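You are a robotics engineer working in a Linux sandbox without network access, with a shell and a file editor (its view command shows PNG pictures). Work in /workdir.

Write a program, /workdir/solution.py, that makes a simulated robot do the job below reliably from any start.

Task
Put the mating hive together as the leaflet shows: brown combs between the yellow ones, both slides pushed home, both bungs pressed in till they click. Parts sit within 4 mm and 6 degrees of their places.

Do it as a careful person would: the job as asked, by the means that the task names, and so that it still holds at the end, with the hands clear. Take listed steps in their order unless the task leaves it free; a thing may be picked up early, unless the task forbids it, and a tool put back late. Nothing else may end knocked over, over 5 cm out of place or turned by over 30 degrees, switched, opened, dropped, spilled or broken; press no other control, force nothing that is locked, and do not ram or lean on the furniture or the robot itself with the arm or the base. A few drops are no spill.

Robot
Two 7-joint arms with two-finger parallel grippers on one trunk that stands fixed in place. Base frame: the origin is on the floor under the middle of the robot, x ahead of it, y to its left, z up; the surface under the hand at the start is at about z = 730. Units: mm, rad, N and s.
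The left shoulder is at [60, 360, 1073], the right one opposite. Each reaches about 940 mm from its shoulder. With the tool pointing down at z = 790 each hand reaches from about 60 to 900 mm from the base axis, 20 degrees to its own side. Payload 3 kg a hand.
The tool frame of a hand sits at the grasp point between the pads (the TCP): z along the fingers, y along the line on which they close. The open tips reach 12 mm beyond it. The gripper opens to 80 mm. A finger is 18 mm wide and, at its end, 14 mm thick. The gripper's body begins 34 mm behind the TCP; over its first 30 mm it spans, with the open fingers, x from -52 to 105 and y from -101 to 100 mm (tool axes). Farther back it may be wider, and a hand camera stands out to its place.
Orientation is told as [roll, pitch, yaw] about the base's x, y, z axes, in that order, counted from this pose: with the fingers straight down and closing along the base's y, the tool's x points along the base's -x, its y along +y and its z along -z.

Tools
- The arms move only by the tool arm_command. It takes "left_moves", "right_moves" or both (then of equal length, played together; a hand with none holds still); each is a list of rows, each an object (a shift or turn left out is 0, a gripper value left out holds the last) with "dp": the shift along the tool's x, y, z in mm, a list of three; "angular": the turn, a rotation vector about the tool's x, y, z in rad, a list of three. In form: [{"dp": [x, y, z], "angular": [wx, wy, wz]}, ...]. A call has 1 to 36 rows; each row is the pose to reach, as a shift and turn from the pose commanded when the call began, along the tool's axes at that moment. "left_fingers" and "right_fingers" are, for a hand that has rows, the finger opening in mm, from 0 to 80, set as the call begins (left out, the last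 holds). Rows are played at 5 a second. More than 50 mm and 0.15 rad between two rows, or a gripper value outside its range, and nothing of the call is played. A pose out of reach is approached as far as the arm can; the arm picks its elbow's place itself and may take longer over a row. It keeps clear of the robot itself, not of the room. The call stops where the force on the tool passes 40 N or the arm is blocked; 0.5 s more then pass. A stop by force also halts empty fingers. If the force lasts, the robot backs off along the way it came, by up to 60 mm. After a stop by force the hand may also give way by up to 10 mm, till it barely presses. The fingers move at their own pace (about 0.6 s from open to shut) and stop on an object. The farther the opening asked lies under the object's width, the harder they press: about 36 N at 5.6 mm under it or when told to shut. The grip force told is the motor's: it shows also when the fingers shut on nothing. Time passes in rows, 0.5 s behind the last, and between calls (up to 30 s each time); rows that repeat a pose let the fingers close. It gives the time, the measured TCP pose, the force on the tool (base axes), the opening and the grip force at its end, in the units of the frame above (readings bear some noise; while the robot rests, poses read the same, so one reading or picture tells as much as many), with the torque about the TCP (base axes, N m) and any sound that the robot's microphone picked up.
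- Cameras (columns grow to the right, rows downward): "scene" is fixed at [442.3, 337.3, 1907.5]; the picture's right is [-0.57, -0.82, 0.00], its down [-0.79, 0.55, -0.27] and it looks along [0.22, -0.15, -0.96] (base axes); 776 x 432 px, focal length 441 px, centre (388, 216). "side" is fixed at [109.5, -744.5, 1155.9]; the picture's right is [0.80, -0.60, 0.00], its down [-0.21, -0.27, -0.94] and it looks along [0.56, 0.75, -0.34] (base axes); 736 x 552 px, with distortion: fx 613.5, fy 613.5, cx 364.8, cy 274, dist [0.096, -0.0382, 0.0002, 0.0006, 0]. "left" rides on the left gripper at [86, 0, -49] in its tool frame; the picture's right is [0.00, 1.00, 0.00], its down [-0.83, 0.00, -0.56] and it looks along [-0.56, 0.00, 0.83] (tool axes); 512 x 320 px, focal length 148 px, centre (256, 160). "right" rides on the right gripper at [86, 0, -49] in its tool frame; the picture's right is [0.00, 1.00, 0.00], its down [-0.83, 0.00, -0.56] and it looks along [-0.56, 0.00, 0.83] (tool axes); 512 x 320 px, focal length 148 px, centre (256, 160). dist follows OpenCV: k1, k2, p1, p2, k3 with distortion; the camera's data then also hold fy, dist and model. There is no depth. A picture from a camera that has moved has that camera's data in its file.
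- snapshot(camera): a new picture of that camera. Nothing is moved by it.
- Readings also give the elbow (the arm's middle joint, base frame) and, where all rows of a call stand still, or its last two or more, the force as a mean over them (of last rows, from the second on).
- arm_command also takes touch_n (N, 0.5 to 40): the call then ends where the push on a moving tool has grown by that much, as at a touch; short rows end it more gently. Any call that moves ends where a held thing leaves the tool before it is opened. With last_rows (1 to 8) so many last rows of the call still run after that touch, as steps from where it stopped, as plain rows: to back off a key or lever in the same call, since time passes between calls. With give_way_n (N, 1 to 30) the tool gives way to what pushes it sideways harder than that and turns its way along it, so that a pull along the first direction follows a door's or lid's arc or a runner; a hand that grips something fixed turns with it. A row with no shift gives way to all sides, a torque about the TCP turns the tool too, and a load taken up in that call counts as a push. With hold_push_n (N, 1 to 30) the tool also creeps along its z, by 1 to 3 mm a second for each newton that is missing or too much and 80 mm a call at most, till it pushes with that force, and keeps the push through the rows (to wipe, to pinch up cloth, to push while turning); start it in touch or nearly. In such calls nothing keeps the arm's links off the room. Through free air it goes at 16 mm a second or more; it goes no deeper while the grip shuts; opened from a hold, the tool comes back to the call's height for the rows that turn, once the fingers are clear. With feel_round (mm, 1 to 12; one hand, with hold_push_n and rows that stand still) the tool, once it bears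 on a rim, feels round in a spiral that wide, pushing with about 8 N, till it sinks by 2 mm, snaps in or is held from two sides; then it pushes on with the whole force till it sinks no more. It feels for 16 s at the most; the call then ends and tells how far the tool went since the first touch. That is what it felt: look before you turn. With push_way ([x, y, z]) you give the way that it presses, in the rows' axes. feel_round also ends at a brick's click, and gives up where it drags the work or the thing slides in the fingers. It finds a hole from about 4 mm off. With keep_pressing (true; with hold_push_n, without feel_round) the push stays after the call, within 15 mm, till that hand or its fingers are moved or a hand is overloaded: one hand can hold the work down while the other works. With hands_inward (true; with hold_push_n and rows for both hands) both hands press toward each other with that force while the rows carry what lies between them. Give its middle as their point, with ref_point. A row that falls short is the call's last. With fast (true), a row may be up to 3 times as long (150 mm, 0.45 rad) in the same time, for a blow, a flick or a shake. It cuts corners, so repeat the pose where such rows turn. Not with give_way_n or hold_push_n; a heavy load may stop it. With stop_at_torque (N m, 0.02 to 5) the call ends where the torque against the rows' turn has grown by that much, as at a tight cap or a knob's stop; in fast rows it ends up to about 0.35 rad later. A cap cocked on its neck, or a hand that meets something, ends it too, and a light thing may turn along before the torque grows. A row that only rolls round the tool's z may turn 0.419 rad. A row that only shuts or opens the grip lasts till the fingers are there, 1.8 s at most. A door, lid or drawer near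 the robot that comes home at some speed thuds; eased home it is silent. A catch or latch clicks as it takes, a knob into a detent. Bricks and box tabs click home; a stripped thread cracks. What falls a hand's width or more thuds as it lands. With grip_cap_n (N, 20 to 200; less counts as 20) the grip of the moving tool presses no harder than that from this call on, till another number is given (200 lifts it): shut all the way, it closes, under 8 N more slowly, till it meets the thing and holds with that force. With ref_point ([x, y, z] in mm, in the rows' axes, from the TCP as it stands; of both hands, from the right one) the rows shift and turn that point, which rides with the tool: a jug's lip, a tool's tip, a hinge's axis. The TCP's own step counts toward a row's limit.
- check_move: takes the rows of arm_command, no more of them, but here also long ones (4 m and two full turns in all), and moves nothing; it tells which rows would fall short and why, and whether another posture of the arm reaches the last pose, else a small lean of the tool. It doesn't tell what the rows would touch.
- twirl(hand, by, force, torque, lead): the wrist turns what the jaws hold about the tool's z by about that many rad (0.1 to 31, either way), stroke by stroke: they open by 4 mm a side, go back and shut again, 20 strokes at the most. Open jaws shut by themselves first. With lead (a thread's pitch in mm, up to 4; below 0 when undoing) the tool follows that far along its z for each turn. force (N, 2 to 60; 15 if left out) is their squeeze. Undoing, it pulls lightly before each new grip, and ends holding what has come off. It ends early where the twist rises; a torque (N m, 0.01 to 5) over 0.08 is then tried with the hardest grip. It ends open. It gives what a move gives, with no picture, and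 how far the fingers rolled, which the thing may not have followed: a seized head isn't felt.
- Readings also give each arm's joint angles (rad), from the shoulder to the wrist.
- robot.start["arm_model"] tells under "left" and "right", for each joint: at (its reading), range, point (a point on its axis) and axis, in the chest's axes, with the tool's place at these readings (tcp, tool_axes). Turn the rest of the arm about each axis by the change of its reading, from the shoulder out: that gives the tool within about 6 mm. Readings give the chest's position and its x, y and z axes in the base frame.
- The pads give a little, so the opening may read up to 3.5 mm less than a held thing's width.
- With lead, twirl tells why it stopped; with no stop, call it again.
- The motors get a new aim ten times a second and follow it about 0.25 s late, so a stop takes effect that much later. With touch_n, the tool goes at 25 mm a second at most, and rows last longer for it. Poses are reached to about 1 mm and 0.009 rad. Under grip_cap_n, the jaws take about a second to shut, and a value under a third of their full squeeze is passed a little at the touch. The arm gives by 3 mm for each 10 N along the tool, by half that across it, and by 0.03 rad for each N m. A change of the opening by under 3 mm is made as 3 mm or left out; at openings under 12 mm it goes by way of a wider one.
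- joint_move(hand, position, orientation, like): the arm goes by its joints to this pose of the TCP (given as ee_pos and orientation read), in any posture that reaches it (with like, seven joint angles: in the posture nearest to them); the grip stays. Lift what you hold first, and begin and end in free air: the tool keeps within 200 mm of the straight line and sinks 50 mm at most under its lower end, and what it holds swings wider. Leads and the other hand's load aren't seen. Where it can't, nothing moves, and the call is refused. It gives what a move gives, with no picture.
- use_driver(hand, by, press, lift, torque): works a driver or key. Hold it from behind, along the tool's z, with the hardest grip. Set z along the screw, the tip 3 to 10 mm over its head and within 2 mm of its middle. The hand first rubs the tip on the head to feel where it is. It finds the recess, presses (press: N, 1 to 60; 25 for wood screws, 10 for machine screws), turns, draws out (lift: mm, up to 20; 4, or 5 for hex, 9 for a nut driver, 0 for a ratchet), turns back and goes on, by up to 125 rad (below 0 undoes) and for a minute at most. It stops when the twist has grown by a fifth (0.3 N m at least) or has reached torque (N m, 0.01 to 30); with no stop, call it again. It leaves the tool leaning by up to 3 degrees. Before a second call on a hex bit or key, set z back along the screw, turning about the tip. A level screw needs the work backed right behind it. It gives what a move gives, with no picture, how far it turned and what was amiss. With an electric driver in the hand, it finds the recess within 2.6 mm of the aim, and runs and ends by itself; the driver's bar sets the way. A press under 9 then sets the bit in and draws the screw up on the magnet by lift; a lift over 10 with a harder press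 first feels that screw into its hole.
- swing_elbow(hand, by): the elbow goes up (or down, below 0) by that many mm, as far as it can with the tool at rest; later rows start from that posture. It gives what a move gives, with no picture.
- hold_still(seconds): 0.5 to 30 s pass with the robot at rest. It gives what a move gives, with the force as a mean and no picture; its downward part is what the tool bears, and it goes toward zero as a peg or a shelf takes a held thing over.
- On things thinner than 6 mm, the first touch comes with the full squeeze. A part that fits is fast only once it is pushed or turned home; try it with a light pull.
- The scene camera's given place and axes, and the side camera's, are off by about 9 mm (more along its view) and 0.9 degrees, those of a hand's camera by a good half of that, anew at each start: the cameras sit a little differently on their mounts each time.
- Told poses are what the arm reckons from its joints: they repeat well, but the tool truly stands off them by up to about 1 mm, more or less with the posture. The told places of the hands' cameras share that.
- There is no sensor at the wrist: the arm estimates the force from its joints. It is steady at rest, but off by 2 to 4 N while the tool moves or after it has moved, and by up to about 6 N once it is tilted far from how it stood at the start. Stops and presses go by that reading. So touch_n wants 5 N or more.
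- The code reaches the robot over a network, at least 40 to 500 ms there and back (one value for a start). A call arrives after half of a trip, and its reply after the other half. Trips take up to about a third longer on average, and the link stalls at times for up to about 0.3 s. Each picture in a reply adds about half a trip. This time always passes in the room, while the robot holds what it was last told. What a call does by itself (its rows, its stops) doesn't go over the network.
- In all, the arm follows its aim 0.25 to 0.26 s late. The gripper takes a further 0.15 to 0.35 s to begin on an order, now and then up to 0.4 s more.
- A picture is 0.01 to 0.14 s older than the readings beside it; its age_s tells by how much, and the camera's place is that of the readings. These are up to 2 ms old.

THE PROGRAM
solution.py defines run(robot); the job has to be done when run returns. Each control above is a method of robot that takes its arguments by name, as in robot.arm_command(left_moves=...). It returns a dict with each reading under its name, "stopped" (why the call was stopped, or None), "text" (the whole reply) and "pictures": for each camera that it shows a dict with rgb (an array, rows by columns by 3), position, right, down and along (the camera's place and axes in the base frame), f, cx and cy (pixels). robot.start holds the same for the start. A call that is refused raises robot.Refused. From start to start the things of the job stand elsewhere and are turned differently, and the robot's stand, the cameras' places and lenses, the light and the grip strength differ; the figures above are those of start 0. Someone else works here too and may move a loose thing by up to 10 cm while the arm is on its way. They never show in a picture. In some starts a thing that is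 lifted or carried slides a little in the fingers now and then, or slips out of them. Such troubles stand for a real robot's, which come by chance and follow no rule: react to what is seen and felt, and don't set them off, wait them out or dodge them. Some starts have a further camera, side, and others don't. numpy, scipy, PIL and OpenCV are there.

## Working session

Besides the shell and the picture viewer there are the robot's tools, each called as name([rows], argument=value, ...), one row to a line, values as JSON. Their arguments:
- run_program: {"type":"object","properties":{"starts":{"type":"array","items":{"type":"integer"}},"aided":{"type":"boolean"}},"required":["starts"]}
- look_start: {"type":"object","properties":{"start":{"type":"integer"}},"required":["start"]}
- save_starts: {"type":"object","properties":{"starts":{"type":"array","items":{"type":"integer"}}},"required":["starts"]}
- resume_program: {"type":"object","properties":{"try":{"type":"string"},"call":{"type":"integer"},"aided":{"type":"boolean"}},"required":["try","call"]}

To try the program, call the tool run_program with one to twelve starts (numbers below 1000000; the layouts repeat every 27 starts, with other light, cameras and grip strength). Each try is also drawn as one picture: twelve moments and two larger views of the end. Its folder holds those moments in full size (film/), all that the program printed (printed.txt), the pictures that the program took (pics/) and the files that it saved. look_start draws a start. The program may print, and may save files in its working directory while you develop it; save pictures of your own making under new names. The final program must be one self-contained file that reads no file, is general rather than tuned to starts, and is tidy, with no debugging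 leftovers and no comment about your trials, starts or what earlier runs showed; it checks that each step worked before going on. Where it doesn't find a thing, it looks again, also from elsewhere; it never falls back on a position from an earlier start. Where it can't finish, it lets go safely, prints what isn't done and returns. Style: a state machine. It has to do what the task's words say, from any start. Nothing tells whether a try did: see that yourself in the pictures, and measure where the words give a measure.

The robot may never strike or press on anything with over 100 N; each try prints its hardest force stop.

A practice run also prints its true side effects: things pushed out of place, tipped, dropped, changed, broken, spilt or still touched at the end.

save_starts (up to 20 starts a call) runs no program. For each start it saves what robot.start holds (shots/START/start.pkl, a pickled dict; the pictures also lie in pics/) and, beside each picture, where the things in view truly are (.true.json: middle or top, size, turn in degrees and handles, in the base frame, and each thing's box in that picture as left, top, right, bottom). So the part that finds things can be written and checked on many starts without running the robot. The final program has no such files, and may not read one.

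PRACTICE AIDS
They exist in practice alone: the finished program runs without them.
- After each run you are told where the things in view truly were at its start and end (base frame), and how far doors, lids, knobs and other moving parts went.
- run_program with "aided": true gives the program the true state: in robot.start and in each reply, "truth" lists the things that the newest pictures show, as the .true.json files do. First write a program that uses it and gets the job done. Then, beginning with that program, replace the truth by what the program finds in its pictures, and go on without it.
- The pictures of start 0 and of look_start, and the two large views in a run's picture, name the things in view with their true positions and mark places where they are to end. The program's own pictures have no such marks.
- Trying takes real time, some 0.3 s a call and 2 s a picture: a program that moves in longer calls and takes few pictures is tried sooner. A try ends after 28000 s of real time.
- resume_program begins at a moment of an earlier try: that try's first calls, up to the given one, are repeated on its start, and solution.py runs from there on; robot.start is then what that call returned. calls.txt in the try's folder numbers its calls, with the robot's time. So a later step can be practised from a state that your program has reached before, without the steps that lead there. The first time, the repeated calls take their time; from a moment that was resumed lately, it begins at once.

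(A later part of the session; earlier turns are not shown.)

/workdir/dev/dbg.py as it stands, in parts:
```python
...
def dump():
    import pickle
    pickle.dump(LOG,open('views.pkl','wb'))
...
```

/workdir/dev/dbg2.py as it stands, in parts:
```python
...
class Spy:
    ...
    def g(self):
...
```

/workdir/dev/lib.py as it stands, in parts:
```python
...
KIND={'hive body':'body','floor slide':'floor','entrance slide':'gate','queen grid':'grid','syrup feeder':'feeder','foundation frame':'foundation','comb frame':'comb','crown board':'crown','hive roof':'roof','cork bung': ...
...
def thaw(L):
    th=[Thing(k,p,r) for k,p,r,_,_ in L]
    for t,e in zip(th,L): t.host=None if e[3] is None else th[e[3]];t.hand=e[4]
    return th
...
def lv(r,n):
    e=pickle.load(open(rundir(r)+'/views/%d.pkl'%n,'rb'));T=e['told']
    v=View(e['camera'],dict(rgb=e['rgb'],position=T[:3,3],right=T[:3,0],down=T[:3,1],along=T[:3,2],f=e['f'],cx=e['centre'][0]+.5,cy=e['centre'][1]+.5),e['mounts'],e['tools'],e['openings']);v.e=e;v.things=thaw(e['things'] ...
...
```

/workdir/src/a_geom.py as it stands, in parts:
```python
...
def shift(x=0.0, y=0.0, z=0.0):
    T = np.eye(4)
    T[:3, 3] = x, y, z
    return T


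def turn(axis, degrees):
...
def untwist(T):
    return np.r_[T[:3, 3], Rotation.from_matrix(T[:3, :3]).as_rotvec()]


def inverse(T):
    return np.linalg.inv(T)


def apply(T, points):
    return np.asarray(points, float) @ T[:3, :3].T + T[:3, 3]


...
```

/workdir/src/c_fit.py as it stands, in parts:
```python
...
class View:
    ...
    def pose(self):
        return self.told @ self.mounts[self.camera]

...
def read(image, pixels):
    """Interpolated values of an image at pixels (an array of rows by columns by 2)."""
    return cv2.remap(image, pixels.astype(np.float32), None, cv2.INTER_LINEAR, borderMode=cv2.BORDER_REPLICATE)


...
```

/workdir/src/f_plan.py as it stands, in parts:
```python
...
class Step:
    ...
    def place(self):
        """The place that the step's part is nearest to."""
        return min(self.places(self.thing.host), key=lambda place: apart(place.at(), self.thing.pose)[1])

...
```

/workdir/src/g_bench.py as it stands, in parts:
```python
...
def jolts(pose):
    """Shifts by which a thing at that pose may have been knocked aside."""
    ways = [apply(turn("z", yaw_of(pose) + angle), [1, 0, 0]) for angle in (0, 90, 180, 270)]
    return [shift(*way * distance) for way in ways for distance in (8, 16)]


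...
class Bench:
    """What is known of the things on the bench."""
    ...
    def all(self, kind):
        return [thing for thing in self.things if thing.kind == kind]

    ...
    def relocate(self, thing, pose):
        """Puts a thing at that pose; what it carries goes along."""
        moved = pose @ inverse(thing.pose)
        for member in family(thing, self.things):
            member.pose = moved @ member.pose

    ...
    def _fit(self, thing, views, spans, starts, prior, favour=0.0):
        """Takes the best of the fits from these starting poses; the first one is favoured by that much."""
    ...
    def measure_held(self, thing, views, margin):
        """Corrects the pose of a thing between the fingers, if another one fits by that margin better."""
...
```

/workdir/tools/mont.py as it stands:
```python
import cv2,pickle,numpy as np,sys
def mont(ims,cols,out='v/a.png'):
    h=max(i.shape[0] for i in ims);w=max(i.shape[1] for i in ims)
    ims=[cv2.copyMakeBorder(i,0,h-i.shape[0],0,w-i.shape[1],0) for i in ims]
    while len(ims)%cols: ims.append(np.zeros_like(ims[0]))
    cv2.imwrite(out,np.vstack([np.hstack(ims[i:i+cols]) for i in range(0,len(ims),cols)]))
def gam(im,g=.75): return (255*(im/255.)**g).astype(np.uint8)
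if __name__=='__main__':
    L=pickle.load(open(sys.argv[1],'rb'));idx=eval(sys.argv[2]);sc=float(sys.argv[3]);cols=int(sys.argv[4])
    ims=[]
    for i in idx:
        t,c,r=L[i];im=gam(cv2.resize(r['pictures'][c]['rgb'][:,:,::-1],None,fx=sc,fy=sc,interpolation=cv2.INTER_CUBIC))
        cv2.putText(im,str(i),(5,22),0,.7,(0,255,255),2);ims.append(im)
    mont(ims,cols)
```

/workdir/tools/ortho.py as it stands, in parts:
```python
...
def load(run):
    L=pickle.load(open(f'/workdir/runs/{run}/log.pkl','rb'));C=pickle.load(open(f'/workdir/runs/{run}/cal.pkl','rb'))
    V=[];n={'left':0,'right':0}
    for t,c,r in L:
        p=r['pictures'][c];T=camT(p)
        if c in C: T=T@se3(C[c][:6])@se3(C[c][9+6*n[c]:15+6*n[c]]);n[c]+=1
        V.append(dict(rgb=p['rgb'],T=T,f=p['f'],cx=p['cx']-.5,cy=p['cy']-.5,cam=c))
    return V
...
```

View /tmp/o.png

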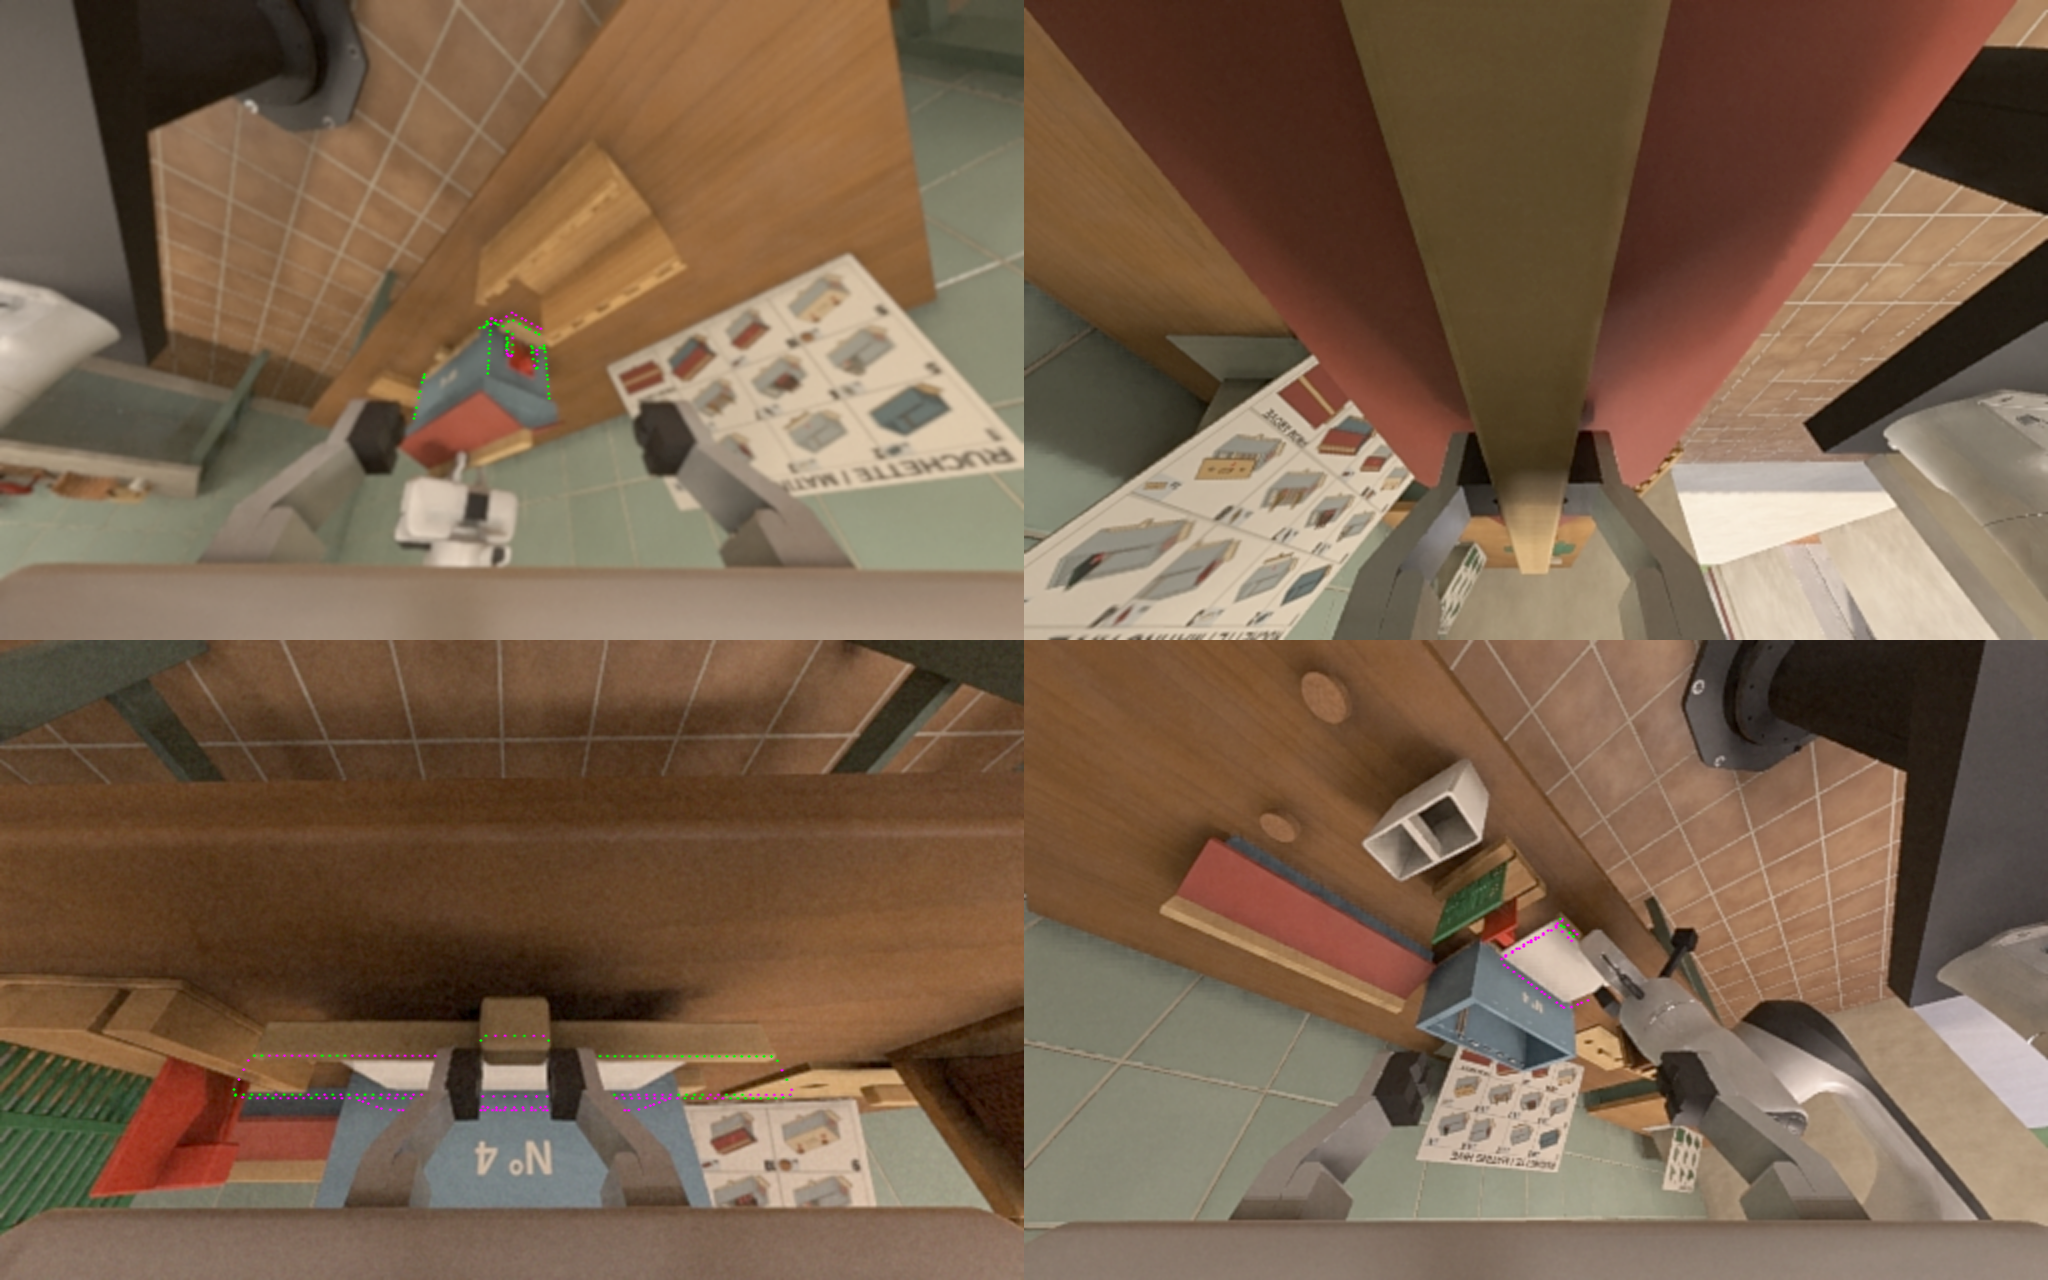

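```bash
cd /workdir && cat dev/t_held2.py | head -50; cat > /tmp/v2.py <<'E'
exec(open('/workdir/dev/lib.py').read())
np.set_printoptions(suppress=True,precision=1)
r='043_start198';V=[lv(r,34),lv(r,35)];B=Bench();B.things=V[0].things;t=B.held;before=t.pose
tr=[u for u in V[0].e['truth']+V[1].e['truth'] if u['name']=='floor slide'][0];print(tr)
res=[];t0=time.time()
for x in (-10,-5,0,5,10):
  for z in (-3,3,9,15):
    for a in (-16,-8,0,8,16):
        B._fit(t,V,(4,2),[shift(x,0,z)@turn('y',a)@before],in_fingers)
        d=untwist(t.pose@inverse(before));res.append((t.match+t.weakest,t.match,t.weakest,x,z,a,d[0],d[2],np.degrees(d[4]),*(apply(V[0].place(t),t.shape.middle)-tr['centre'])));t.pose=before
print(time.time()-t0)
for e in sorted(res)[::-1][:16]:print('%.2f %.2f %.2f'%e[:3],np.array(e[3:]))
E
OMP_NUM_THREADS=1 python /tmp/v2.py
```

```text
import pickle,numpy as np
np.set_printoptions(suppress=True,precision=1,linewidth=200)
rows=sorted(pickle.load(open('/tmp/held0.pkl','rb'))+pickle.load(open('/tmp/held1.pkl','rb')),key=lambda r:r[:2])
rows=[r for r in rows if r[5]['free'][3] is not None]
bias=np.array([-.6,0,.3])
for kind in sorted({r[4] for r in rows}):
    for first in (1,0):
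        S=[r for r in rows if r[4]==kind and (r[1]==0)==first]
        print(kind.ljust(10),'first' if first else 'later',len(S),' '.join('%s %s'%(n,np.percentile([np.linalg.norm(r[5][n][3]-bias) for r in S],[50,90,100])) for n in ('asis','calm','mid','free')))
print()
for r in rows:
    R=r[5];e=lambda n:np.linalg.norm(R[n][3]-bias)
    if r[1]==0 and max(e('free'),e('asis'))>3: print(r[2],r[3],r[4],'asis %.1f'%e('asis'),' '.join('%s m%.2f w%.2f e%.1f'%(n,*R[n][:2],e(n)) for n in ('calm','mid','free')),'n%d'%R['free'][2])
{'name': 'floor slide', 'centre': [642.0, -130.0, 759.0], 'size': [212.0, 159.0, 20.0], 'yaw': -91.0, 'tilt': 0, 'foot_top_z': [748.0, 770.0]}
2.5488574504852295
1.48 0.78 0.70 [ 5.  15.   0.   5.1 13.5  0.1  0.3  0.3 -0.3]
1.48 0.78 0.70 [ 0.  15.   0.   5.  13.5  0.1  0.4  0.3 -0.4]
1.42 0.77 0.65 [10.   9.   0.   5.6 13.   0.1 -0.3  0.  -0.2]
1.35 0.75 0.60 [ 5.   9.   0.   5.5 13.   0.2 -0.3  0.  -0.2]
1.30 0.72 0.58 [ 5.   9.   8.   5.4 13.1  0.2 -0.2  0.1 -0.3]
1.22 0.67 0.55 [ 5.  15.  -8.   5.2 13.6 -0.2  0.4  0.2 -0.1]
1.14 0.63 0.51 [ 0.  15.   8.   4.6 13.5  0.9  0.7  0.6 -1.2]
1.12 0.58 0.54 [-5.  15.   8.   2.8 10.6  9.  -0.5  0.5 -8. ]
1.11 0.63 0.49 [10.  15.  -8.   6.9 13.3 -2.3 -1.2 -0.4  2.2]
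1.02 0.55 0.48 [-10.    3.    8.  -10.2   6.    7.3  10.3  -0.5   3.2]
1.02 0.57 0.45 [-5.   3.   8.  -8.7  4.8  7.7  8.4 -0.7  3.3]
1.02 0.55 0.47 [ 0.   3.   0.  -4.3  1.7  6.3  3.4 -1.   6.2]
1.01 0.54 0.47 [-5.   3.   0.  -6.4  3.1  6.7  5.8 -0.5  5.2]
0.97 0.54 0.43 [10.   9.   8.   6.7  8.8  6.  -4.   0.7 -4.1]
0.97 0.53 0.44 [-5.  -3.  16.  -1.1 -3.8 13.  -3.7 -0.1  1.8]
0.97 0.51 0.46 [10.  15.   0.   9.5 15.1 -1.4 -3.   0.2 -1.6]
```

```bash
cd /workdir && python - <<'E'
import glob,re
import numpy as np
bad=[];n=0
for f in sorted(glob.glob('runs/0[2-4]*/log.txt')):
    prev=None
    for l in open(f):
        m=re.match(r'   see v\[(\d+), (\d+)\] (\w+)\(held\) m([\d.]+) w([\d.]+).* d\[(.*?)\] ([\d.]+)deg err\[(.*?)\]',l)
        if m:
            n+=1;e=np.array(m[8].split(),float);d=np.array(m[6].split(),float)
            if np.linalg.norm(e)>3.5 or np.linalg.norm(d)>4:
                if prev is None or int(m[1])-prev>25: print(f[5:-8],m[1],m[3],m[4],m[5],'d',d,m[7],'err',e)
                prev=int(m[1])
print(n)
E
```

```text
024_start0 215 comb 0.74 0.66 d [-1.   0.   4.8] 2.0 err [-1.1  0.6 -0.5]
024_start6 77 gate 0.62 0.46 d [-0.6 -0.1  1.9] 1.5 err [ 0.5 -2.4 -2.6]
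024_start6 117 grid 0.49 0.46 d [-5.7  0.9  0.4] 1.8 err [ 4.4  1.4 -0.1]
024_start9 81 gate 0.78 0.66 d [-1.   0.5  0.6] 0.5 err [ 1.1 -3.7 -0.7]
025_start0 235 comb 0.74 0.64 d [-2.9 -0.   5.6] 0.5 err [ 0.3  0.5 -1.2]
026_start17 543 bung 0.64 0.53 d [ 0.1 -0.   5.2] 6.9 err [-0.6 -0.3 -1.8]
026_start2 81 floor 0.74 0.68 d [ 0.2 -0.5  5.7] 4.0 err [-0.4 -0.4  0.1]
026_start3 201 gate 0.47 0.27 d [ 0.6  0.  -0.7] 0.2 err [  4.2   5.9 -24.1]
026_start3 266 gate 0.72 0.52 d [-3.   0.3 -0.7] 7.4 err [ 0.1 -4.3  1.9]
026_start3 325 feeder 0.46 0.23 d [8.6 0.1 3.3] 10.1 err [0.  2.6 9.6]
027_start12 38 floor 0.77 0.68 d [ 3.  -0.3  4.4] 4.3 err [-0.8 -0.4 -0.5]
027_start14 196 grid 0.58 0.53 d [-3.4  0.2  1.5] 1.2 err [ 3.4 -0.3 -1.4]
027_start5 156 grid 0.51 0.47 d [-8.1 -0.1  0.8] 0.3 err [ 6.  -0.3  0.2]
028_start55 131 gate 0.61 0.43 d [2.4 0.1 1.6] 0.1 err [ 0.7  0.5 -3.5]
028_start55 189 grid 0.73 0.63 d [-0.1 -0.2 -0.1] 0.1 err [-3.   0.4 -2. ]
028_start55 247 grid 0.68 0.59 d [ 5.6 -0.4  3.2] 6.6 err [-6.2 -1.7 -5.9]
028_start55 577 roof 0.63 0.52 d [1.7 0.8 0. ] 1.0 err [-1.   3.3  0.8]
028_start56 149 gate 0.67 0.51 d [ 2.2 -0.2  6.3] 0.9 err [ 0.1 -0.9 -7.4]
028_start64 216 comb 0.71 0.57 d [ 1.1 -0.2  0.1] 0.5 err [3.8 1.2 0. ]
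028_start69 83 gate 0.68 0.52 d [ 3.7 -0.6 -0.2] 9.9 err [ 1.9 -3.6  0.3]
028_start71 210 grid 0.51 0.48 d [-5.2  0.1  0.9] 1.8 err [ 6.1 -0.2 -1.1]
028_start72 307 foundation 0.67 0.59 d [-1.   0.1 -1.6] 1.9 err [3.8 0.1 2.4]
028_start75 383 bung 0.71 0.58 d [-0.7  0.3  4.1] 0.8 err [-0.3 -1.2  0.2]
028_start75 478 roof 0.62 0.55 d [-3.7  0.9 -4.3] 1.1 err [-2.7  6.9  5.2]
030_start16 280 comb 0.63 0.49 d [-0.  0. -0.] 0.0 err [-3.3 -1.3  0.2]
030_start8 340 comb 0.67 0.51 d [ 0.  0. -0.] 0.0 err [-4.1  1.1 -1.6]
030_start8 517 comb 0.62 0.54 d [ 2.4 -1.2 -2. ] 1.6 err [ -3.1 -33.3 109.5]
032_start76 311 crown 0.66 0.60 d [0.5 0.2 6.2] 0.1 err [0.7 1.  0.5]
032_start78 188 comb 0.73 0.60 d [ 0. -0. -0.] 0.0 err [-3.6 -0.8 -1.6]
032_start89 357 crown 0.55 0.41 d [-0.5 -0.7 -0.1] 0.6 err [ 3.6 -0.7  0.8]
033_start112 284 grid 0.77 0.62 d [ 3.9  0.9 -0.5] 2.5 err [ 0.1 -2.1 -2. ]
033_start115 275 comb 0.65 0.48 d [ 0.7 -0.1  6. ] 1.2 err [-0.5  0.2  0. ]
037_start127 71 gate 0.79 0.65 d [-0. -0.  0.] 0.0 err [ 1.1 -3.3  0.4]
037_start138 112 gate 0.73 0.57 d [-5.   0.7  5.6] 3.6 err [-1.1  0.5 -1.2]
041_start122 178 grid 0.72 0.50 d [-3.7  0.2 10.9] 0.6 err [2.9 0.4 3.4]
041_start122 302 grid 0.74 0.66 d [ 0.2 -0.5 11.3] 0.3 err [-0.1  0.7 -0.1]
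042_start122 267 grid 0.76 0.46 d [ 4.4  0.4 -0.7] 2.6 err [-2.2  1.3 -2.4]
042_start122 327 grid 0.59 0.35 d [-20.4   1.1   8. ] 15.8 err [  54.8 -174.    70.6]
042_start122 377 grid 0.79 0.68 d [ 2.5  0.1 -3.6] 1.8 err [-0.1 -0.  -1.7]
043_start192 260 comb 0.71 0.61 d [-0.   0.5  6. ] 0.3 err [-0.6 -0.4 -0.8]
043_start198 34 floor 0.51 0.44 d [ 3.8 -0.8  5.2] 6.4 err [-1.6 -0.9  7.9]
043_start206 332 comb 0.72 0.62 d [-1.4 -0.1  5. ] 1.8 err [-1.2  0.7  0. ]
3802
```

```bash
cd /workdir && cat > dev/t_held3.py <<'E'
exec(open('/workdir/dev/lib.py').read())
import re
np.set_printoptions(suppress=True,precision=1)
OLD=SLIPS;NEW=[shift(x,0,z)@turn('y',a) for x in (-10,-5,0,5,10) for z in (-2,4,10,16) for a in (-16,-8,0,8,16)]
cases=[]
for f in sorted(glob.glob('/workdir/runs/0[34]*/log.txt')):
    prev=-99
    for l in open(f):
        m=re.match(r'   see v\[(\d+), (\d+)\] (\w+)\(held\) m([\d.]+) w([\d.]+).* d\[(.*?)\] ([\d.]+)deg err\[(.*?)\]',l)
        if m and (float(m[4])<0.63 or float(m[5])<0.45) and int(m[1])-prev>8: cases.append((f.split('/')[-2],int(m[1])));prev=int(m[1])
print(len(cases))
for r,n in cases[int(sys.argv[1])::2]:
    try: V=[lv(r,n),lv(r,n+1)]
    except Exception: continue
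    out=[]
    for S in (OLD,NEW):
        SLIPS=S;B=Bench();B.things=thaw(V[0].e['things']);t=B.held
        c=[u for u in V[0].e['truth']+V[1].e['truth'] if KIND.get(u['name'])==t.kind]
        B.measure_held(t,V,0);m=apply(V[0].place(t),t.shape.middle)
        out.append((t.match,t.weakest,min((m-u['centre'] for u in c),key=np.linalg.norm)))
    if np.linalg.norm(out[0][2]-out[1][2])>1: print(r,n,t.kind,*['m%.2f w%.2f %s |'%o for o in out],flush=True)
E
export OMP_NUM_THREADS=1; (timeout 560 python dev/t_held3.py 0 > /tmp/a & timeout 560 python dev/t_held3.py 1 > /tmp/b; wait); cat /tmp/a /tmp/b
```

```text
105
042_start122 327 grid m0.59 w0.35 [  54.8 -174.    70.6] | m0.60 w0.41 [  64.3 -173.1   63.2] |
043_start198 34 floor m0.51 w0.44 [-1.6 -0.9  7.9] | m0.78 w0.70 [ 0.3  0.3 -0.3] |
043_start198 59 floor m0.52 w0.42 [-2.1 -4.9  9.7] | m0.78 w0.65 [ 4.9 -2.  -1.4] |
043_start198 83 floor m0.36 w0.28 [-8.4 -8.2 14.5] | m0.69 w0.53 [-1.3 -6.2  2.2] |
105
030_start16 297 comb m0.54 w0.47 [-3.8 -0.3 -1. ] | m0.61 w0.51 [-1.6 -0.4 -3.3] |
043_start198 73 floor m0.39 w0.32 [-7.2 -7.2 14.2] | m0.71 w0.54 [ 0.5 -4.3  1.1] |
043_start198 114 floor m0.35 w0.27 [ -7.1 -10.1  14.4] | m0.63 w0.49 [-0.5 -9.8  4.8] |
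```

```bash
cd /workdir && cat > dev/t_body.py <<'E'
exec(open('/workdir/dev/lib.py').read())
import re
np.set_printoptions(suppress=True,precision=2)
cases=[]
for f in sorted(glob.glob('/workdir/runs/0[34]*/log.txt')):
    prev=-99;st=''
    for l in open(f):
        m=re.match(r'([A-Z]+) \[(.*)\]',l)
        if m: st=m[1]+' '+m[2]
        m=re.match(r'   see v\[(\d+), (\d+)\] body m([\d.]+) w([\d.]+) n(\d+) g([\d.]+).* err\[(.*?)\]',l)
        if m and float(m[6])>3.2 and int(m[1])-prev>5 and np.linalg.norm(np.array(m[7].split(),float))<2.5: cases.append((f.split('/')[-2],int(m[1]),st));prev=int(m[1])
cases.append(('043_start191',484,'X'))
rng=np.random.default_rng(0);rows=[]
for r,n,st in cases[::-1][int(sys.argv[1])::2][:130]:
    try: V=[lv(r,n),lv(r,n+1)]
    except Exception: continue
    B=Bench();B.things=thaw(V[0].e['things']);t=B.all('body')[0];true=t.pose;row=[]
    for d in (0,7,13,25):
        a=rng.uniform(0,6.28);before=shift(d*np.cos(a),d*np.sin(a))@true
        B._fit(t,V,(2,),[before],untouched);s0=(t.match,t.weakest)
        B._fit(t,V,(5,3,2),[before],loose);s1=(t.match,t.weakest,np.linalg.norm((t.pose-true)[:3,3]))
        p=t.pose;B._fit(t,V,(5,3,2),[p]+[j@p for j in jolts(p)],loose);s2=(t.match,t.weakest,np.linalg.norm((t.pose-true)[:3,3]))
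        row.append((*s0,*s1,*s2));B.relocate(t,true)
    rows.append((r,n,st,np.array(row)))
pickle.dump(rows,open('/tmp/body%s.pkl'%sys.argv[1],'wb'));print(len(cases))
E
export OMP_NUM_THREADS=1; (timeout 560 python dev/t_body.py 0 > /tmp/a & timeout 560 python dev/t_body.py 1 > /tmp/b; wait); cat /tmp/a /tmp/b; python - <<'E'
import pickle,numpy as np
np.set_printoptions(suppress=True,precision=2,linewidth=200)
rows=pickle.load(open('/tmp/body0.pkl','rb'))+pickle.load(open('/tmp/body1.pkl','rb'))
A=np.array([r[3] for r in rows]);print(A.shape)
for k,d in enumerate((0,7,13,25)):
    a=A[:,k];gain=(a[:,5]-a[:,0])/2+a[:,6]-a[:,1]
    q=[0,2,10,50,90,98,100]
    print(d,'stay m',np.percentile(a[:,0],q),'w',np.percentile(a[:,1],q));print('   gain',np.percentile(gain,q),'err',np.percentile(a[:,7],q),'err1',np.percentile(a[:,4],q))
for r in rows:
    if r[3][0,7]>4:print(r[:3],r[3][0])
E
```

```text
248
248
(248, 4, 8)
0 stay m [0.53 0.56 0.6  0.69 0.76 0.78 0.8 ] w [0.43 0.47 0.51 0.53 0.55 0.56 0.64]
   gain [-0.03 -0.01 -0.    0.01  0.05  0.1   0.14] err [ 0.06  0.21  0.52  1.54  7.83 13.21 16.67] err1 [0.01 0.12 0.3  1.02 2.51 4.18 4.71]
7 stay m [0.38 0.4  0.48 0.59 0.69 0.73 0.76] w [0.19 0.36 0.41 0.5  0.53 0.54 0.55]
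   gain [-0.01  0.01  0.03  0.1   0.23  0.32  0.53] err [ 0.02  0.15  0.49  1.53  6.83 12.77 16.76] err1 [0.14 0.2  0.5  1.34 3.08 5.71 9.48]
13 stay m [0.13 0.2  0.26 0.41 0.56 0.63 0.67] w [0.08 0.15 0.21 0.31 0.47 0.52 0.53]
   gain [0.03 0.07 0.13 0.38 0.54 0.63 0.73] err [ 0.06  0.23  0.48  1.46  7.28 12.91 16.5 ] err1 [ 0.12  0.18  0.58  2.04  6.75 10.16 14.22]
25 stay m [0.1  0.15 0.19 0.29 0.4  0.47 0.52] w [0.12 0.14 0.16 0.24 0.31 0.38 0.43]
   gain [0.04 0.27 0.36 0.49 0.63 0.68 0.84] err [ 0.08  0.29  0.57  1.62  7.87 13.57 16.77] err1 [ 0.13  0.4   0.91 10.36 22.76 27.63 29.46]
('043_start191', 484, 'X') [ 0.55  0.43  0.55  0.44  0.27  0.64  0.51 13.42]
('043_start207', 359, 'INSERT crown board') [ 0.64  0.55  0.64  0.55  2.51  0.66  0.54 16.67]
('043_start192', 461, 'INSERT roof') [ 0.62  0.51  0.61  0.49  1.12  0.67  0.52 12.45]
('043_start191', 1114, 'INSERT roof') [ 0.56  0.45  0.56  0.44  1.18  0.62  0.51 13.2 ]
('043_start191', 900, 'INSERT crown board') [ 0.56  0.48  0.57  0.49  1.    0.61  0.54 14.8 ]
('043_start191', 477, 'INSERT roof') [ 0.61  0.5   0.6   0.49  1.51  0.62  0.51 10.1 ]
('039_start142', 416, 'INSERT roof') [0.58 0.52 0.59 0.52 1.15 0.66 0.52 6.82]
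('037_start129', 457, 'INSERT roof') [ 0.64  0.52  0.64  0.52  0.37  0.69  0.51 12.52]
('037_start127', 426, 'INSERT crown board') [ 0.69  0.55  0.72  0.55  2.59  0.73  0.56 10.56]
('037_start123', 403, 'INSERT roof') [0.71 0.52 0.73 0.52 1.22 0.74 0.52 4.66]
('037_start120', 413, 'CHECK bung 2') [0.7  0.54 0.69 0.54 1.13 0.72 0.54 5.59]
('033_start116', 416, 'INSERT roof') [0.7  0.53 0.68 0.53 0.17 0.76 0.53 9.78]
('033_start116', 388, 'PUSH bung 2') [0.72 0.54 0.74 0.54 0.96 0.77 0.55 5.57]
('033_start114', 375, 'PUSH bung 2') [0.72 0.55 0.71 0.55 1.18 0.75 0.54 5.48]
('033_start109', 433, 'INSERT roof') [0.72 0.53 0.74 0.53 2.37 0.77 0.53 6.6 ]
('033_start108', 447, 'INSERT roof') [0.6  0.52 0.59 0.51 1.03 0.64 0.51 7.42]
('032_start91', 454, 'INSERT roof') [0.64 0.52 0.66 0.52 0.91 0.7  0.52 4.81]
('032_start89', 514, 'INSERT roof') [ 0.73  0.53  0.7   0.53  0.54  0.76  0.52 11.35]
('032_start83', 538, 'INSERT roof') [0.67 0.53 0.67 0.53 0.27 0.69 0.52 7.3 ]
('032_start77', 414, 'INSERT roof') [0.61 0.5  0.62 0.5  0.93 0.68 0.52 8.93]
('032_start76', 416, 'INSERT roof') [0.58 0.48 0.59 0.49 0.99 0.66 0.52 9.95]
('032_start74', 567, 'INSERT roof') [ 0.64  0.52  0.66  0.53  0.78  0.68  0.52 10.11]
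('043_start214', 382, 'INSERT roof') [ 0.66  0.53  0.66  0.52  1.02  0.7   0.52 11.16]
('043_start192', 455, 'INSERT roof') [ 0.63  0.51  0.62  0.5   1.48  0.66  0.52 11.81]
('043_start191', 1120, 'INSERT roof') [ 0.55  0.44  0.55  0.44  1.1   0.6   0.51 12.86]
('043_start191', 1107, 'INSERT roof') [0.6  0.5  0.6  0.5  2.06 0.62 0.51 9.91]
('043_start191', 1076, 'INSERT crown board') [ 0.58  0.49  0.59  0.5   0.8   0.64  0.54 14.39]
('043_start191', 758, 'INSERT roof') [ 0.61  0.5   0.59  0.48  0.89  0.61  0.51 10.6 ]
('043_start191', 732, 'INSERT crown board') [ 0.56  0.48  0.61  0.52  4.49  0.65  0.54 13.42]
('039_start142', 422, 'INSERT roof') [0.59 0.52 0.6  0.52 1.18 0.67 0.51 7.26]
('037_start129', 451, 'INSERT roof') [0.65 0.52 0.64 0.51 0.82 0.67 0.51 9.16]
('037_start127', 433, 'INSERT crown board') [0.71 0.54 0.77 0.54 4.69 0.76 0.54 6.97]
('033_start117', 436, 'INSERT roof') [0.68 0.52 0.7  0.52 0.31 0.72 0.52 5.38]
('033_start116', 422, 'INSERT roof') [0.68 0.53 0.68 0.53 0.2  0.76 0.53 9.82]
('033_start116', 409, 'INSERT roof') [0.72 0.54 0.7  0.53 2.34 0.74 0.54 6.73]
('033_start115', 515, 'INSERT roof') [0.69 0.53 0.68 0.53 0.21 0.71 0.52 4.34]
('033_start109', 439, 'INSERT roof') [0.73 0.53 0.73 0.53 2.31 0.77 0.52 6.34]
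('033_start108', 441, 'INSERT roof') [0.54 0.48 0.54 0.48 0.76 0.63 0.51 8.08]
('032_start89', 484, 'INSERT crown board') [ 0.73  0.55  0.73  0.55  0.53  0.73  0.55 12.33]
('032_start87', 415, 'INSERT roof') [0.7  0.53 0.69 0.53 0.67 0.71 0.53 5.03]
('032_start83', 544, 'INSERT roof') [0.67 0.53 0.67 0.53 0.34 0.69 0.52 7.72]
('032_start80', 420, 'INSERT roof') [0.7  0.53 0.71 0.53 1.61 0.71 0.53 6.16]
('032_start76', 422, 'INSERT roof') [ 0.58  0.47  0.58  0.49  0.99  0.65  0.52 10.91]
```

```bash
cd /workdir && dev/lg 043_start215 40 75 | cut -c1-170; grep -B6 -A3 "passed its limit" runs/043_start196/log.txt runs/043_start207/log.txt | cut -d- -f2- | cut -c1-200
```

```text
GRIP [floor slide] #41 108s cpu23
     #42 110s l 6r  [604.1, -31.9, 782.0] F[0.4, 3.6, 4.2] op45.0  
   see v[43] floor m0.81 w0.70 n244 g0.9 d[ 0.7  0.2 -0. ] 0.0deg err[ 2.2  1.2 -0.3] yaw-93/-93 tilt0
     #44 114s l 15r {touch_n: 9} [607.5, -31.5, 747.3] F[2.1, 2.4, 4.0] op45.0  
     #45 116s l 4r {fingers: 0.0} [607.5, -31.6, 747.3] F[1.6, 2.8, 2.6] op23.7  
CARRY [floor slide] #45 116s cpu23
     #46 118s l 8r  [607.4, -31.3, 769.6] F[0.7, 3.2, 0.3] op23.7  
     #47 122s l 13r  [622.9, -18.8, 780.5] F[1.6, 3.1, 3.0] op23.7  
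INSERT [floor slide] #47 122s cpu23
   see v[48, 49] floor(held) m0.76 w0.62 n206 g0.7 d[-0.2  0.2 -0.5] 0.3deg err[1.7 0.8 0.4] yaw-90/-90 tilt0
   see v[48, 49] body m0.74 w0.65 n196 g2.6 d[2.  1.8 0.1] 0.2deg err[1.3 1.2 0.5] yaw-90/-90 tilt0
     #50 125s l 10r {touch_n: 9} [626.1, -15.7, 755.1] F[-0.4, 2.8, 2.5] op23.7  
     #51 126s l 3r {touch_n: 9} [626.8, -15.9, 758.0] F[0.1, 3.8, 0.3] op23.7  
   see v[52, 53] floor(held) m0.79 w0.68 n200 g0.7 d[0. 0. 0.] 0.0deg err[ 1.6  0.8 -0.5] yaw-90/-90 tilt0
   see v[52, 53] body m0.75 w0.66 n217 g2.3 d[-0.  0.  0.] 0.0deg err[1.3 1.2 0.5] yaw-90/-90 tilt0
     #54 130s l 14r {touch_n: 8} [639.8, -16.0, 755.0] F[-1.2, 2.6, 0.5] op23.7  
   see v[55, 56] floor(held) m0.79 w0.66 n177 g0.7 d[ 0. -0.  0.] 0.0deg err[ 1.6  1.7 -0. ] yaw-90/-90 tilt0
   see v[55, 56] body m0.75 w0.67 n222 g2.3 d[ 3.7 -0.2 -0. ] 0.4deg err[1.9 1.  0.5] yaw-90/-90 tilt0
     #57 133s l 5r {touch_n: 9} [630.3, -15.1, 758.3] F[2.6, 3.0, 0.9] op23.7  
   see v[58, 59] floor(held) m0.78 w0.68 n201 g0.7 d[-0.  0.  0.] 0.0deg err[2.2 1.1 0.3] yaw-90/-91 tilt0
   see v[58, 59] body m0.74 w0.66 n219 g2.3 d[-0.1 -0.2 -0. ] 0.0deg err[1.8 0.8 0.5] yaw-90/-90 tilt0
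     #60 137s l 14r {touch_n: 8} [643.1, -14.8, 754.9] F[-0.1, 3.1, 1.1] op23.7  
   see v[61, 62] floor(held) m0.78 w0.65 n179 g0.7 d[0. 0. 0.] 0.0deg err[ 2.   1.4 -0.1] yaw-90/-91 tilt0
   see v[61, 62] body m0.75 w0.67 n229 g2.3 d[ 3.8 -0.1  0. ] 0.0deg err[1.6 0.7 0.5] yaw-90/-91 tilt0
     #63 139s l 6r {touch_n: 9} [633.9, -14.7, 760.5] F[2.0, 3.1, 0.8] op23.7  
   see v[64, 65] floor(held) m0.78 w0.67 n199 g0.7 d[0. 0. 0.] 0.0deg err[1.7 0.7 0.5] yaw-91/-91 tilt0
   see v[64, 65] body m0.74 w0.65 n212 g2.2 d[ 0.1 -0.1  0. ] 0.0deg err[1.6 0.6 0.5] yaw-90/-91 tilt0
     #66 143s l 14r {touch_n: 8} [646.6, -15.2, 757.2] F[1.4, 2.7, 0.0] op23.7  
   see v[67, 68] floor(held) m0.78 w0.66 n181 g0.7 d[ 0. -0.  0.] 0.0deg err[ 1.4  1.2 -0.1] yaw-91/-91 tilt0
   see v[67, 68] body m0.73 w0.66 n207 g2.8 d[ 5.6 -0.3 -0. ] 0.6deg err[1.2 1.3 0.5] yaw-91/-91 tilt0
     #69 146s l 5r {touch_n: 9} [639.8, -13.0, 755.9] F[3.3, 2.9, 1.5] op23.7  
   see v[70, 71] floor(held) m0.77 w0.67 n198 g0.7 d[-0. -0.  0.] 0.0deg err[ 1.6  0.4 -0.1] yaw-91/-91 tilt0
   see v[70, 71] body m0.75 w0.67 n226 g2.2 d[-0.1  0.1 -0. ] 0.0deg err[1.1 1.3 0.5] yaw-91/-91 tilt0
     #72 150s l 15r {touch_n: 8} [652.3, -12.7, 753.8] F[0.0, 3.2, 1.2] op23.7  
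   see v[73, 74] floor(held) m0.79 w0.68 n177 g0.7 d[0. 0. 0.] 0.0deg err[2.1 1.1 0.3] yaw-91/-92 tilt0
   see v[73, 74] body m0.76 w0.68 n258 g2.1 d[ 8.1 -0.7 -0. ] 0.4deg err[1.2 0.6 0.5] yaw-91/-92 tilt0
floor slide: it doesnt go in
RECOVER [floor slide] #74 150s cpu25
   TRUE [(floor, [723.0, -16.0, 746.0], -92.0, 0)]
     #76 152s l 4r {fingers: 0.0} [652.2, -12.8, 753.7] F[0.6, 3.0, 1.3] op23.7  
CARRY [floor slide] #76 152s cpu25
     #77 154s l 5r  [643.2, -12.9, 753.6] F[2.3, 3.2, 1.1] op23.7  
     #78 157s l 13r  [645.9, -11.6, 780.7] F[1.6, 3.4, 2.0] op23.7  
INSERT [floor slide] #78 157s cpu25
   see v[79, 80] floor(held) m0.77 w0.65 n203 g0.7 d[-0.1  0.2  0.2] 0.3deg err[ 1.9  1.3 -0.3] yaw-91/-92 tilt0
   see v[79, 80] body m0.74 w0.65 n198 g2.3 d[0.3 0.1 0. ] 0.0deg err[1.5 0.8 0.5] yaw-91/-92 tilt0
     #81 160s l 9r {touch_n: 9} [647.2, -11.7, 755.0] F[0.7, 3.8, 1.8] op23.7  
     #82 162s l 3r {touch_n: 9} [647.3, -12.1, 758.4] F[1.3, 3.4, 0.8] op23.7  
   see v[83, 84] floor(held) m0.78 w0.68 n200 g0.7 d[ 0. -0.  0.] 0.0deg err[2.2 1.2 0.2] yaw-92/-92 tilt0
   see v[83, 84] body m0.76 w0.66 n219 g2.3 d[ 0.  0. -0.] 0.0deg err[1.5 0.8 0.5] yaw-91/-92 tilt0
     #85 166s l 14r {touch_n: 8} [660.1, -12.6, 755.2] F[0.2, 2.8, 1.6] op23.7  
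   see v[86, 87] floor(held) m0.77 w0.63 n178 g0.7 d[ 0. -0.  0.] 0.0deg err[2.  0.7 0. ] yaw-92/-92 tilt0
   see v[86, 87] body m0.75 w0.67 n229 g2.3 d[ 4.1 -0.6  0. ] 0.4deg err[1.6 1.2 0.5] yaw-92/-92 tilt0
     #88 168s l 5r {touch_n: 9} [651.7, -10.8, 758.5] F[2.0, 4.0, 1.1] op23.7  
   see v[89, 90] floor(held) m0.79 w0.68 n198 g0.7 d[0. 0. 0.] 0.0deg err[ 1.7  1.4 -0.4] yaw-92/-92 tilt0
   see v[89, 90] body m0.75 w0.67 n220 g2.3 d[-0.1  0.2 -0. ] 0.0deg err[1.5 1.4 0.5] yaw-92/-92 tilt0
     #91 172s l 15r {touch_n: 8} [664.5, -11.2, 755.5] F[1.1, 3.4, 0.7] op23.7  
   see v[92, 93] floor(held) m0.78 w0.66 n177 g0.7 d[0. 0. 0.] 0.0deg err[ 2.4  1.  -0.7] yaw-92/-92 tilt0
   see v[92, 93] body m0.74 w0.60 n228 g2.1 d[ 1.  -0.3  0. ] 0.1deg err[-0.5  1.1  0.5] yaw-92/-92 tilt0
     #94 178s l 24r {touch_n: 10} [764.3, -15.1, 755.3] F[1.3, 2.8, 2.2] op23.7  
     #95 181s l 9r {touch_n: 7} [770.3, -15.5, 755.3] F[0.4, 3.0, 1.6] op23.7  
RELEASE [floor slide] #95 181s cpu26
     #96 183s l 4r {fingers: 45.0} [770.3, -15.5, 755.3] F[0.7, 2.9, 2.6] op44.7  
     #97 185s l 7r  [768.1, -14.7, 806.9] F[1.1, 2.2, 1.6] op44.7  
PLAN [floor slide] #97 185s cpu26
PUSH [floor slide] #97 185s cpu26
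     #99 196s r 24r {fingers: 0.0} [737.7, -14.3, 807.2] F[-0.9, -1.9, -1.0] op0.0  
   see v[100, 101] body m0.71 w0.67 n304 g1.0 d[-0.2 -0.9 -0. ] 0.3deg err[-0.7  0.2  0.5] yaw-92/-92 tilt0
   see v[100, 101] floor m0.82 w0.61 n182 g1.1 d[-1.4 -0.6 -0.2] 0.8deg err[-0.5  0.4 -0.1] yaw-92/-92 tilt0
   miss floor out 15.3 aside 1.4 deg 0.8 False
     #102 200s r 14r {touch_n: 9} [739.9, -14.5, 756.1] F[-0.6, -1.1, 0.0] op0.0  
     #103 204s r 17r {touch_n: 12} [766.3, -15.3, 755.9] F[-5.1, -2.1, -0.7] op0.0  
     #104 207s r 11r  [751.6, -15.5, 807.3] F[-1.3, -2.4, -1.5] op0.0  
CHECK [floor slide] #104 207s cpu26
   see v[105, 106] body m0.74 w0.68 n388 g1.0 d[ 2.7 -0.5  0. ] 0.0deg err[-1.1 -0.3  0.5] yaw-92/-92 tilt0
   see v[363, 364] crown m0.78 w0.70 n261 g1.4 d[0.3 0.8 0.8] 0.3deg err[1.1 0.  1.2] yaw100/-80 tilt0
   see v[363, 364] bung m0.72 w0.53 n30 g1.3 d[ 0.5 -1.1 -0.1] 0.1deg err[ 0.5 -1.  -0. ] yaw10/141 tilt0
   miss bung out 4.7 aside 0.3 deg 0.0 False
     #365 726s r 14r {'touch_n': 9} [793.0, -71.8, 906.4] F[0.8, 2.2, 1.6] op0.0  
     #366 730s r 13r  [794.3, -72.0, 896.6] F[0.6, 0.8, 14.2] op0.0  
     #367 733s r 11r  [796.5, -72.8, 894.0] F[2.6, -2.6, 31.2] op0.0  
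71.5, 891.7] F[1.7, 2.4, 2.5] op5.7 ['heard: snap', 'stopped in row 7 (right hand): the force on the tool passed its limit at 43 N (the readings are from after the stop); the commanded pose is now the
     #369 738s r 11r  [792.3, -70.9, 951.6] F[1.6, 1.0, -0.5] op0.0  
CHECK [bung 1] #369 738s cpu52
   see v[370, 371] body m0.64 w0.52 n80 g3.6 d[-0.  0. -0.] 0.0deg err[-1.  -1.3  0.5] yaw-79/-80 tilt0
-
   see v[339, 340] body m0.66 w0.58 n248 g1.1 d[-0.9  0.1 -0. ] 0.3deg err[-0.1 -1.2  0.5] yaw-89/-90 tilt0
   see v[339, 340] crown m0.79 w0.68 n313 g0.9 d[ 2.4  0.3 -0.5] 0.6deg err[1.  0.5 0.6] yaw-90/-90 tilt0
   see v[339, 340] bung m0.68 w0.54 n39 g1.1 d[-0.   0.7  0.3] 0.2deg err[ 2.1 -0.2 -0.1] yaw29/-167 tilt1
   miss bung out 5.0 aside 0.5 deg 1.3 False
     #341 650s r 13r {'touch_n': 9} [731.8, -90.1, 904.2] F[1.0, 1.1, 1.4] op0.0  
     #342 654s r 13r  [732.3, -90.0, 895.9] F[-7.4, -1.8, 19.2] op0.0  
90.6, 891.7] F[-0.8, -0.3, 1.2] op8.8 ['heard: snap', 'stopped in row 10 (right hand): the force on the tool passed its limit at 40 N (the readings are from after the stop); the commanded pose is now 
     #344 659s r 10r  [731.4, -89.9, 943.0] F[0.7, -1.0, -2.3] op0.0  
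CHECK [bung 2] #344 659s cpu45
   see v[345, 346] body m0.63 w0.55 n236 g1.1 d[-0.5  0.2 -0. ] 0.3deg err[-1.6 -1.1  0.5] yaw-89/-90 tilt0
```

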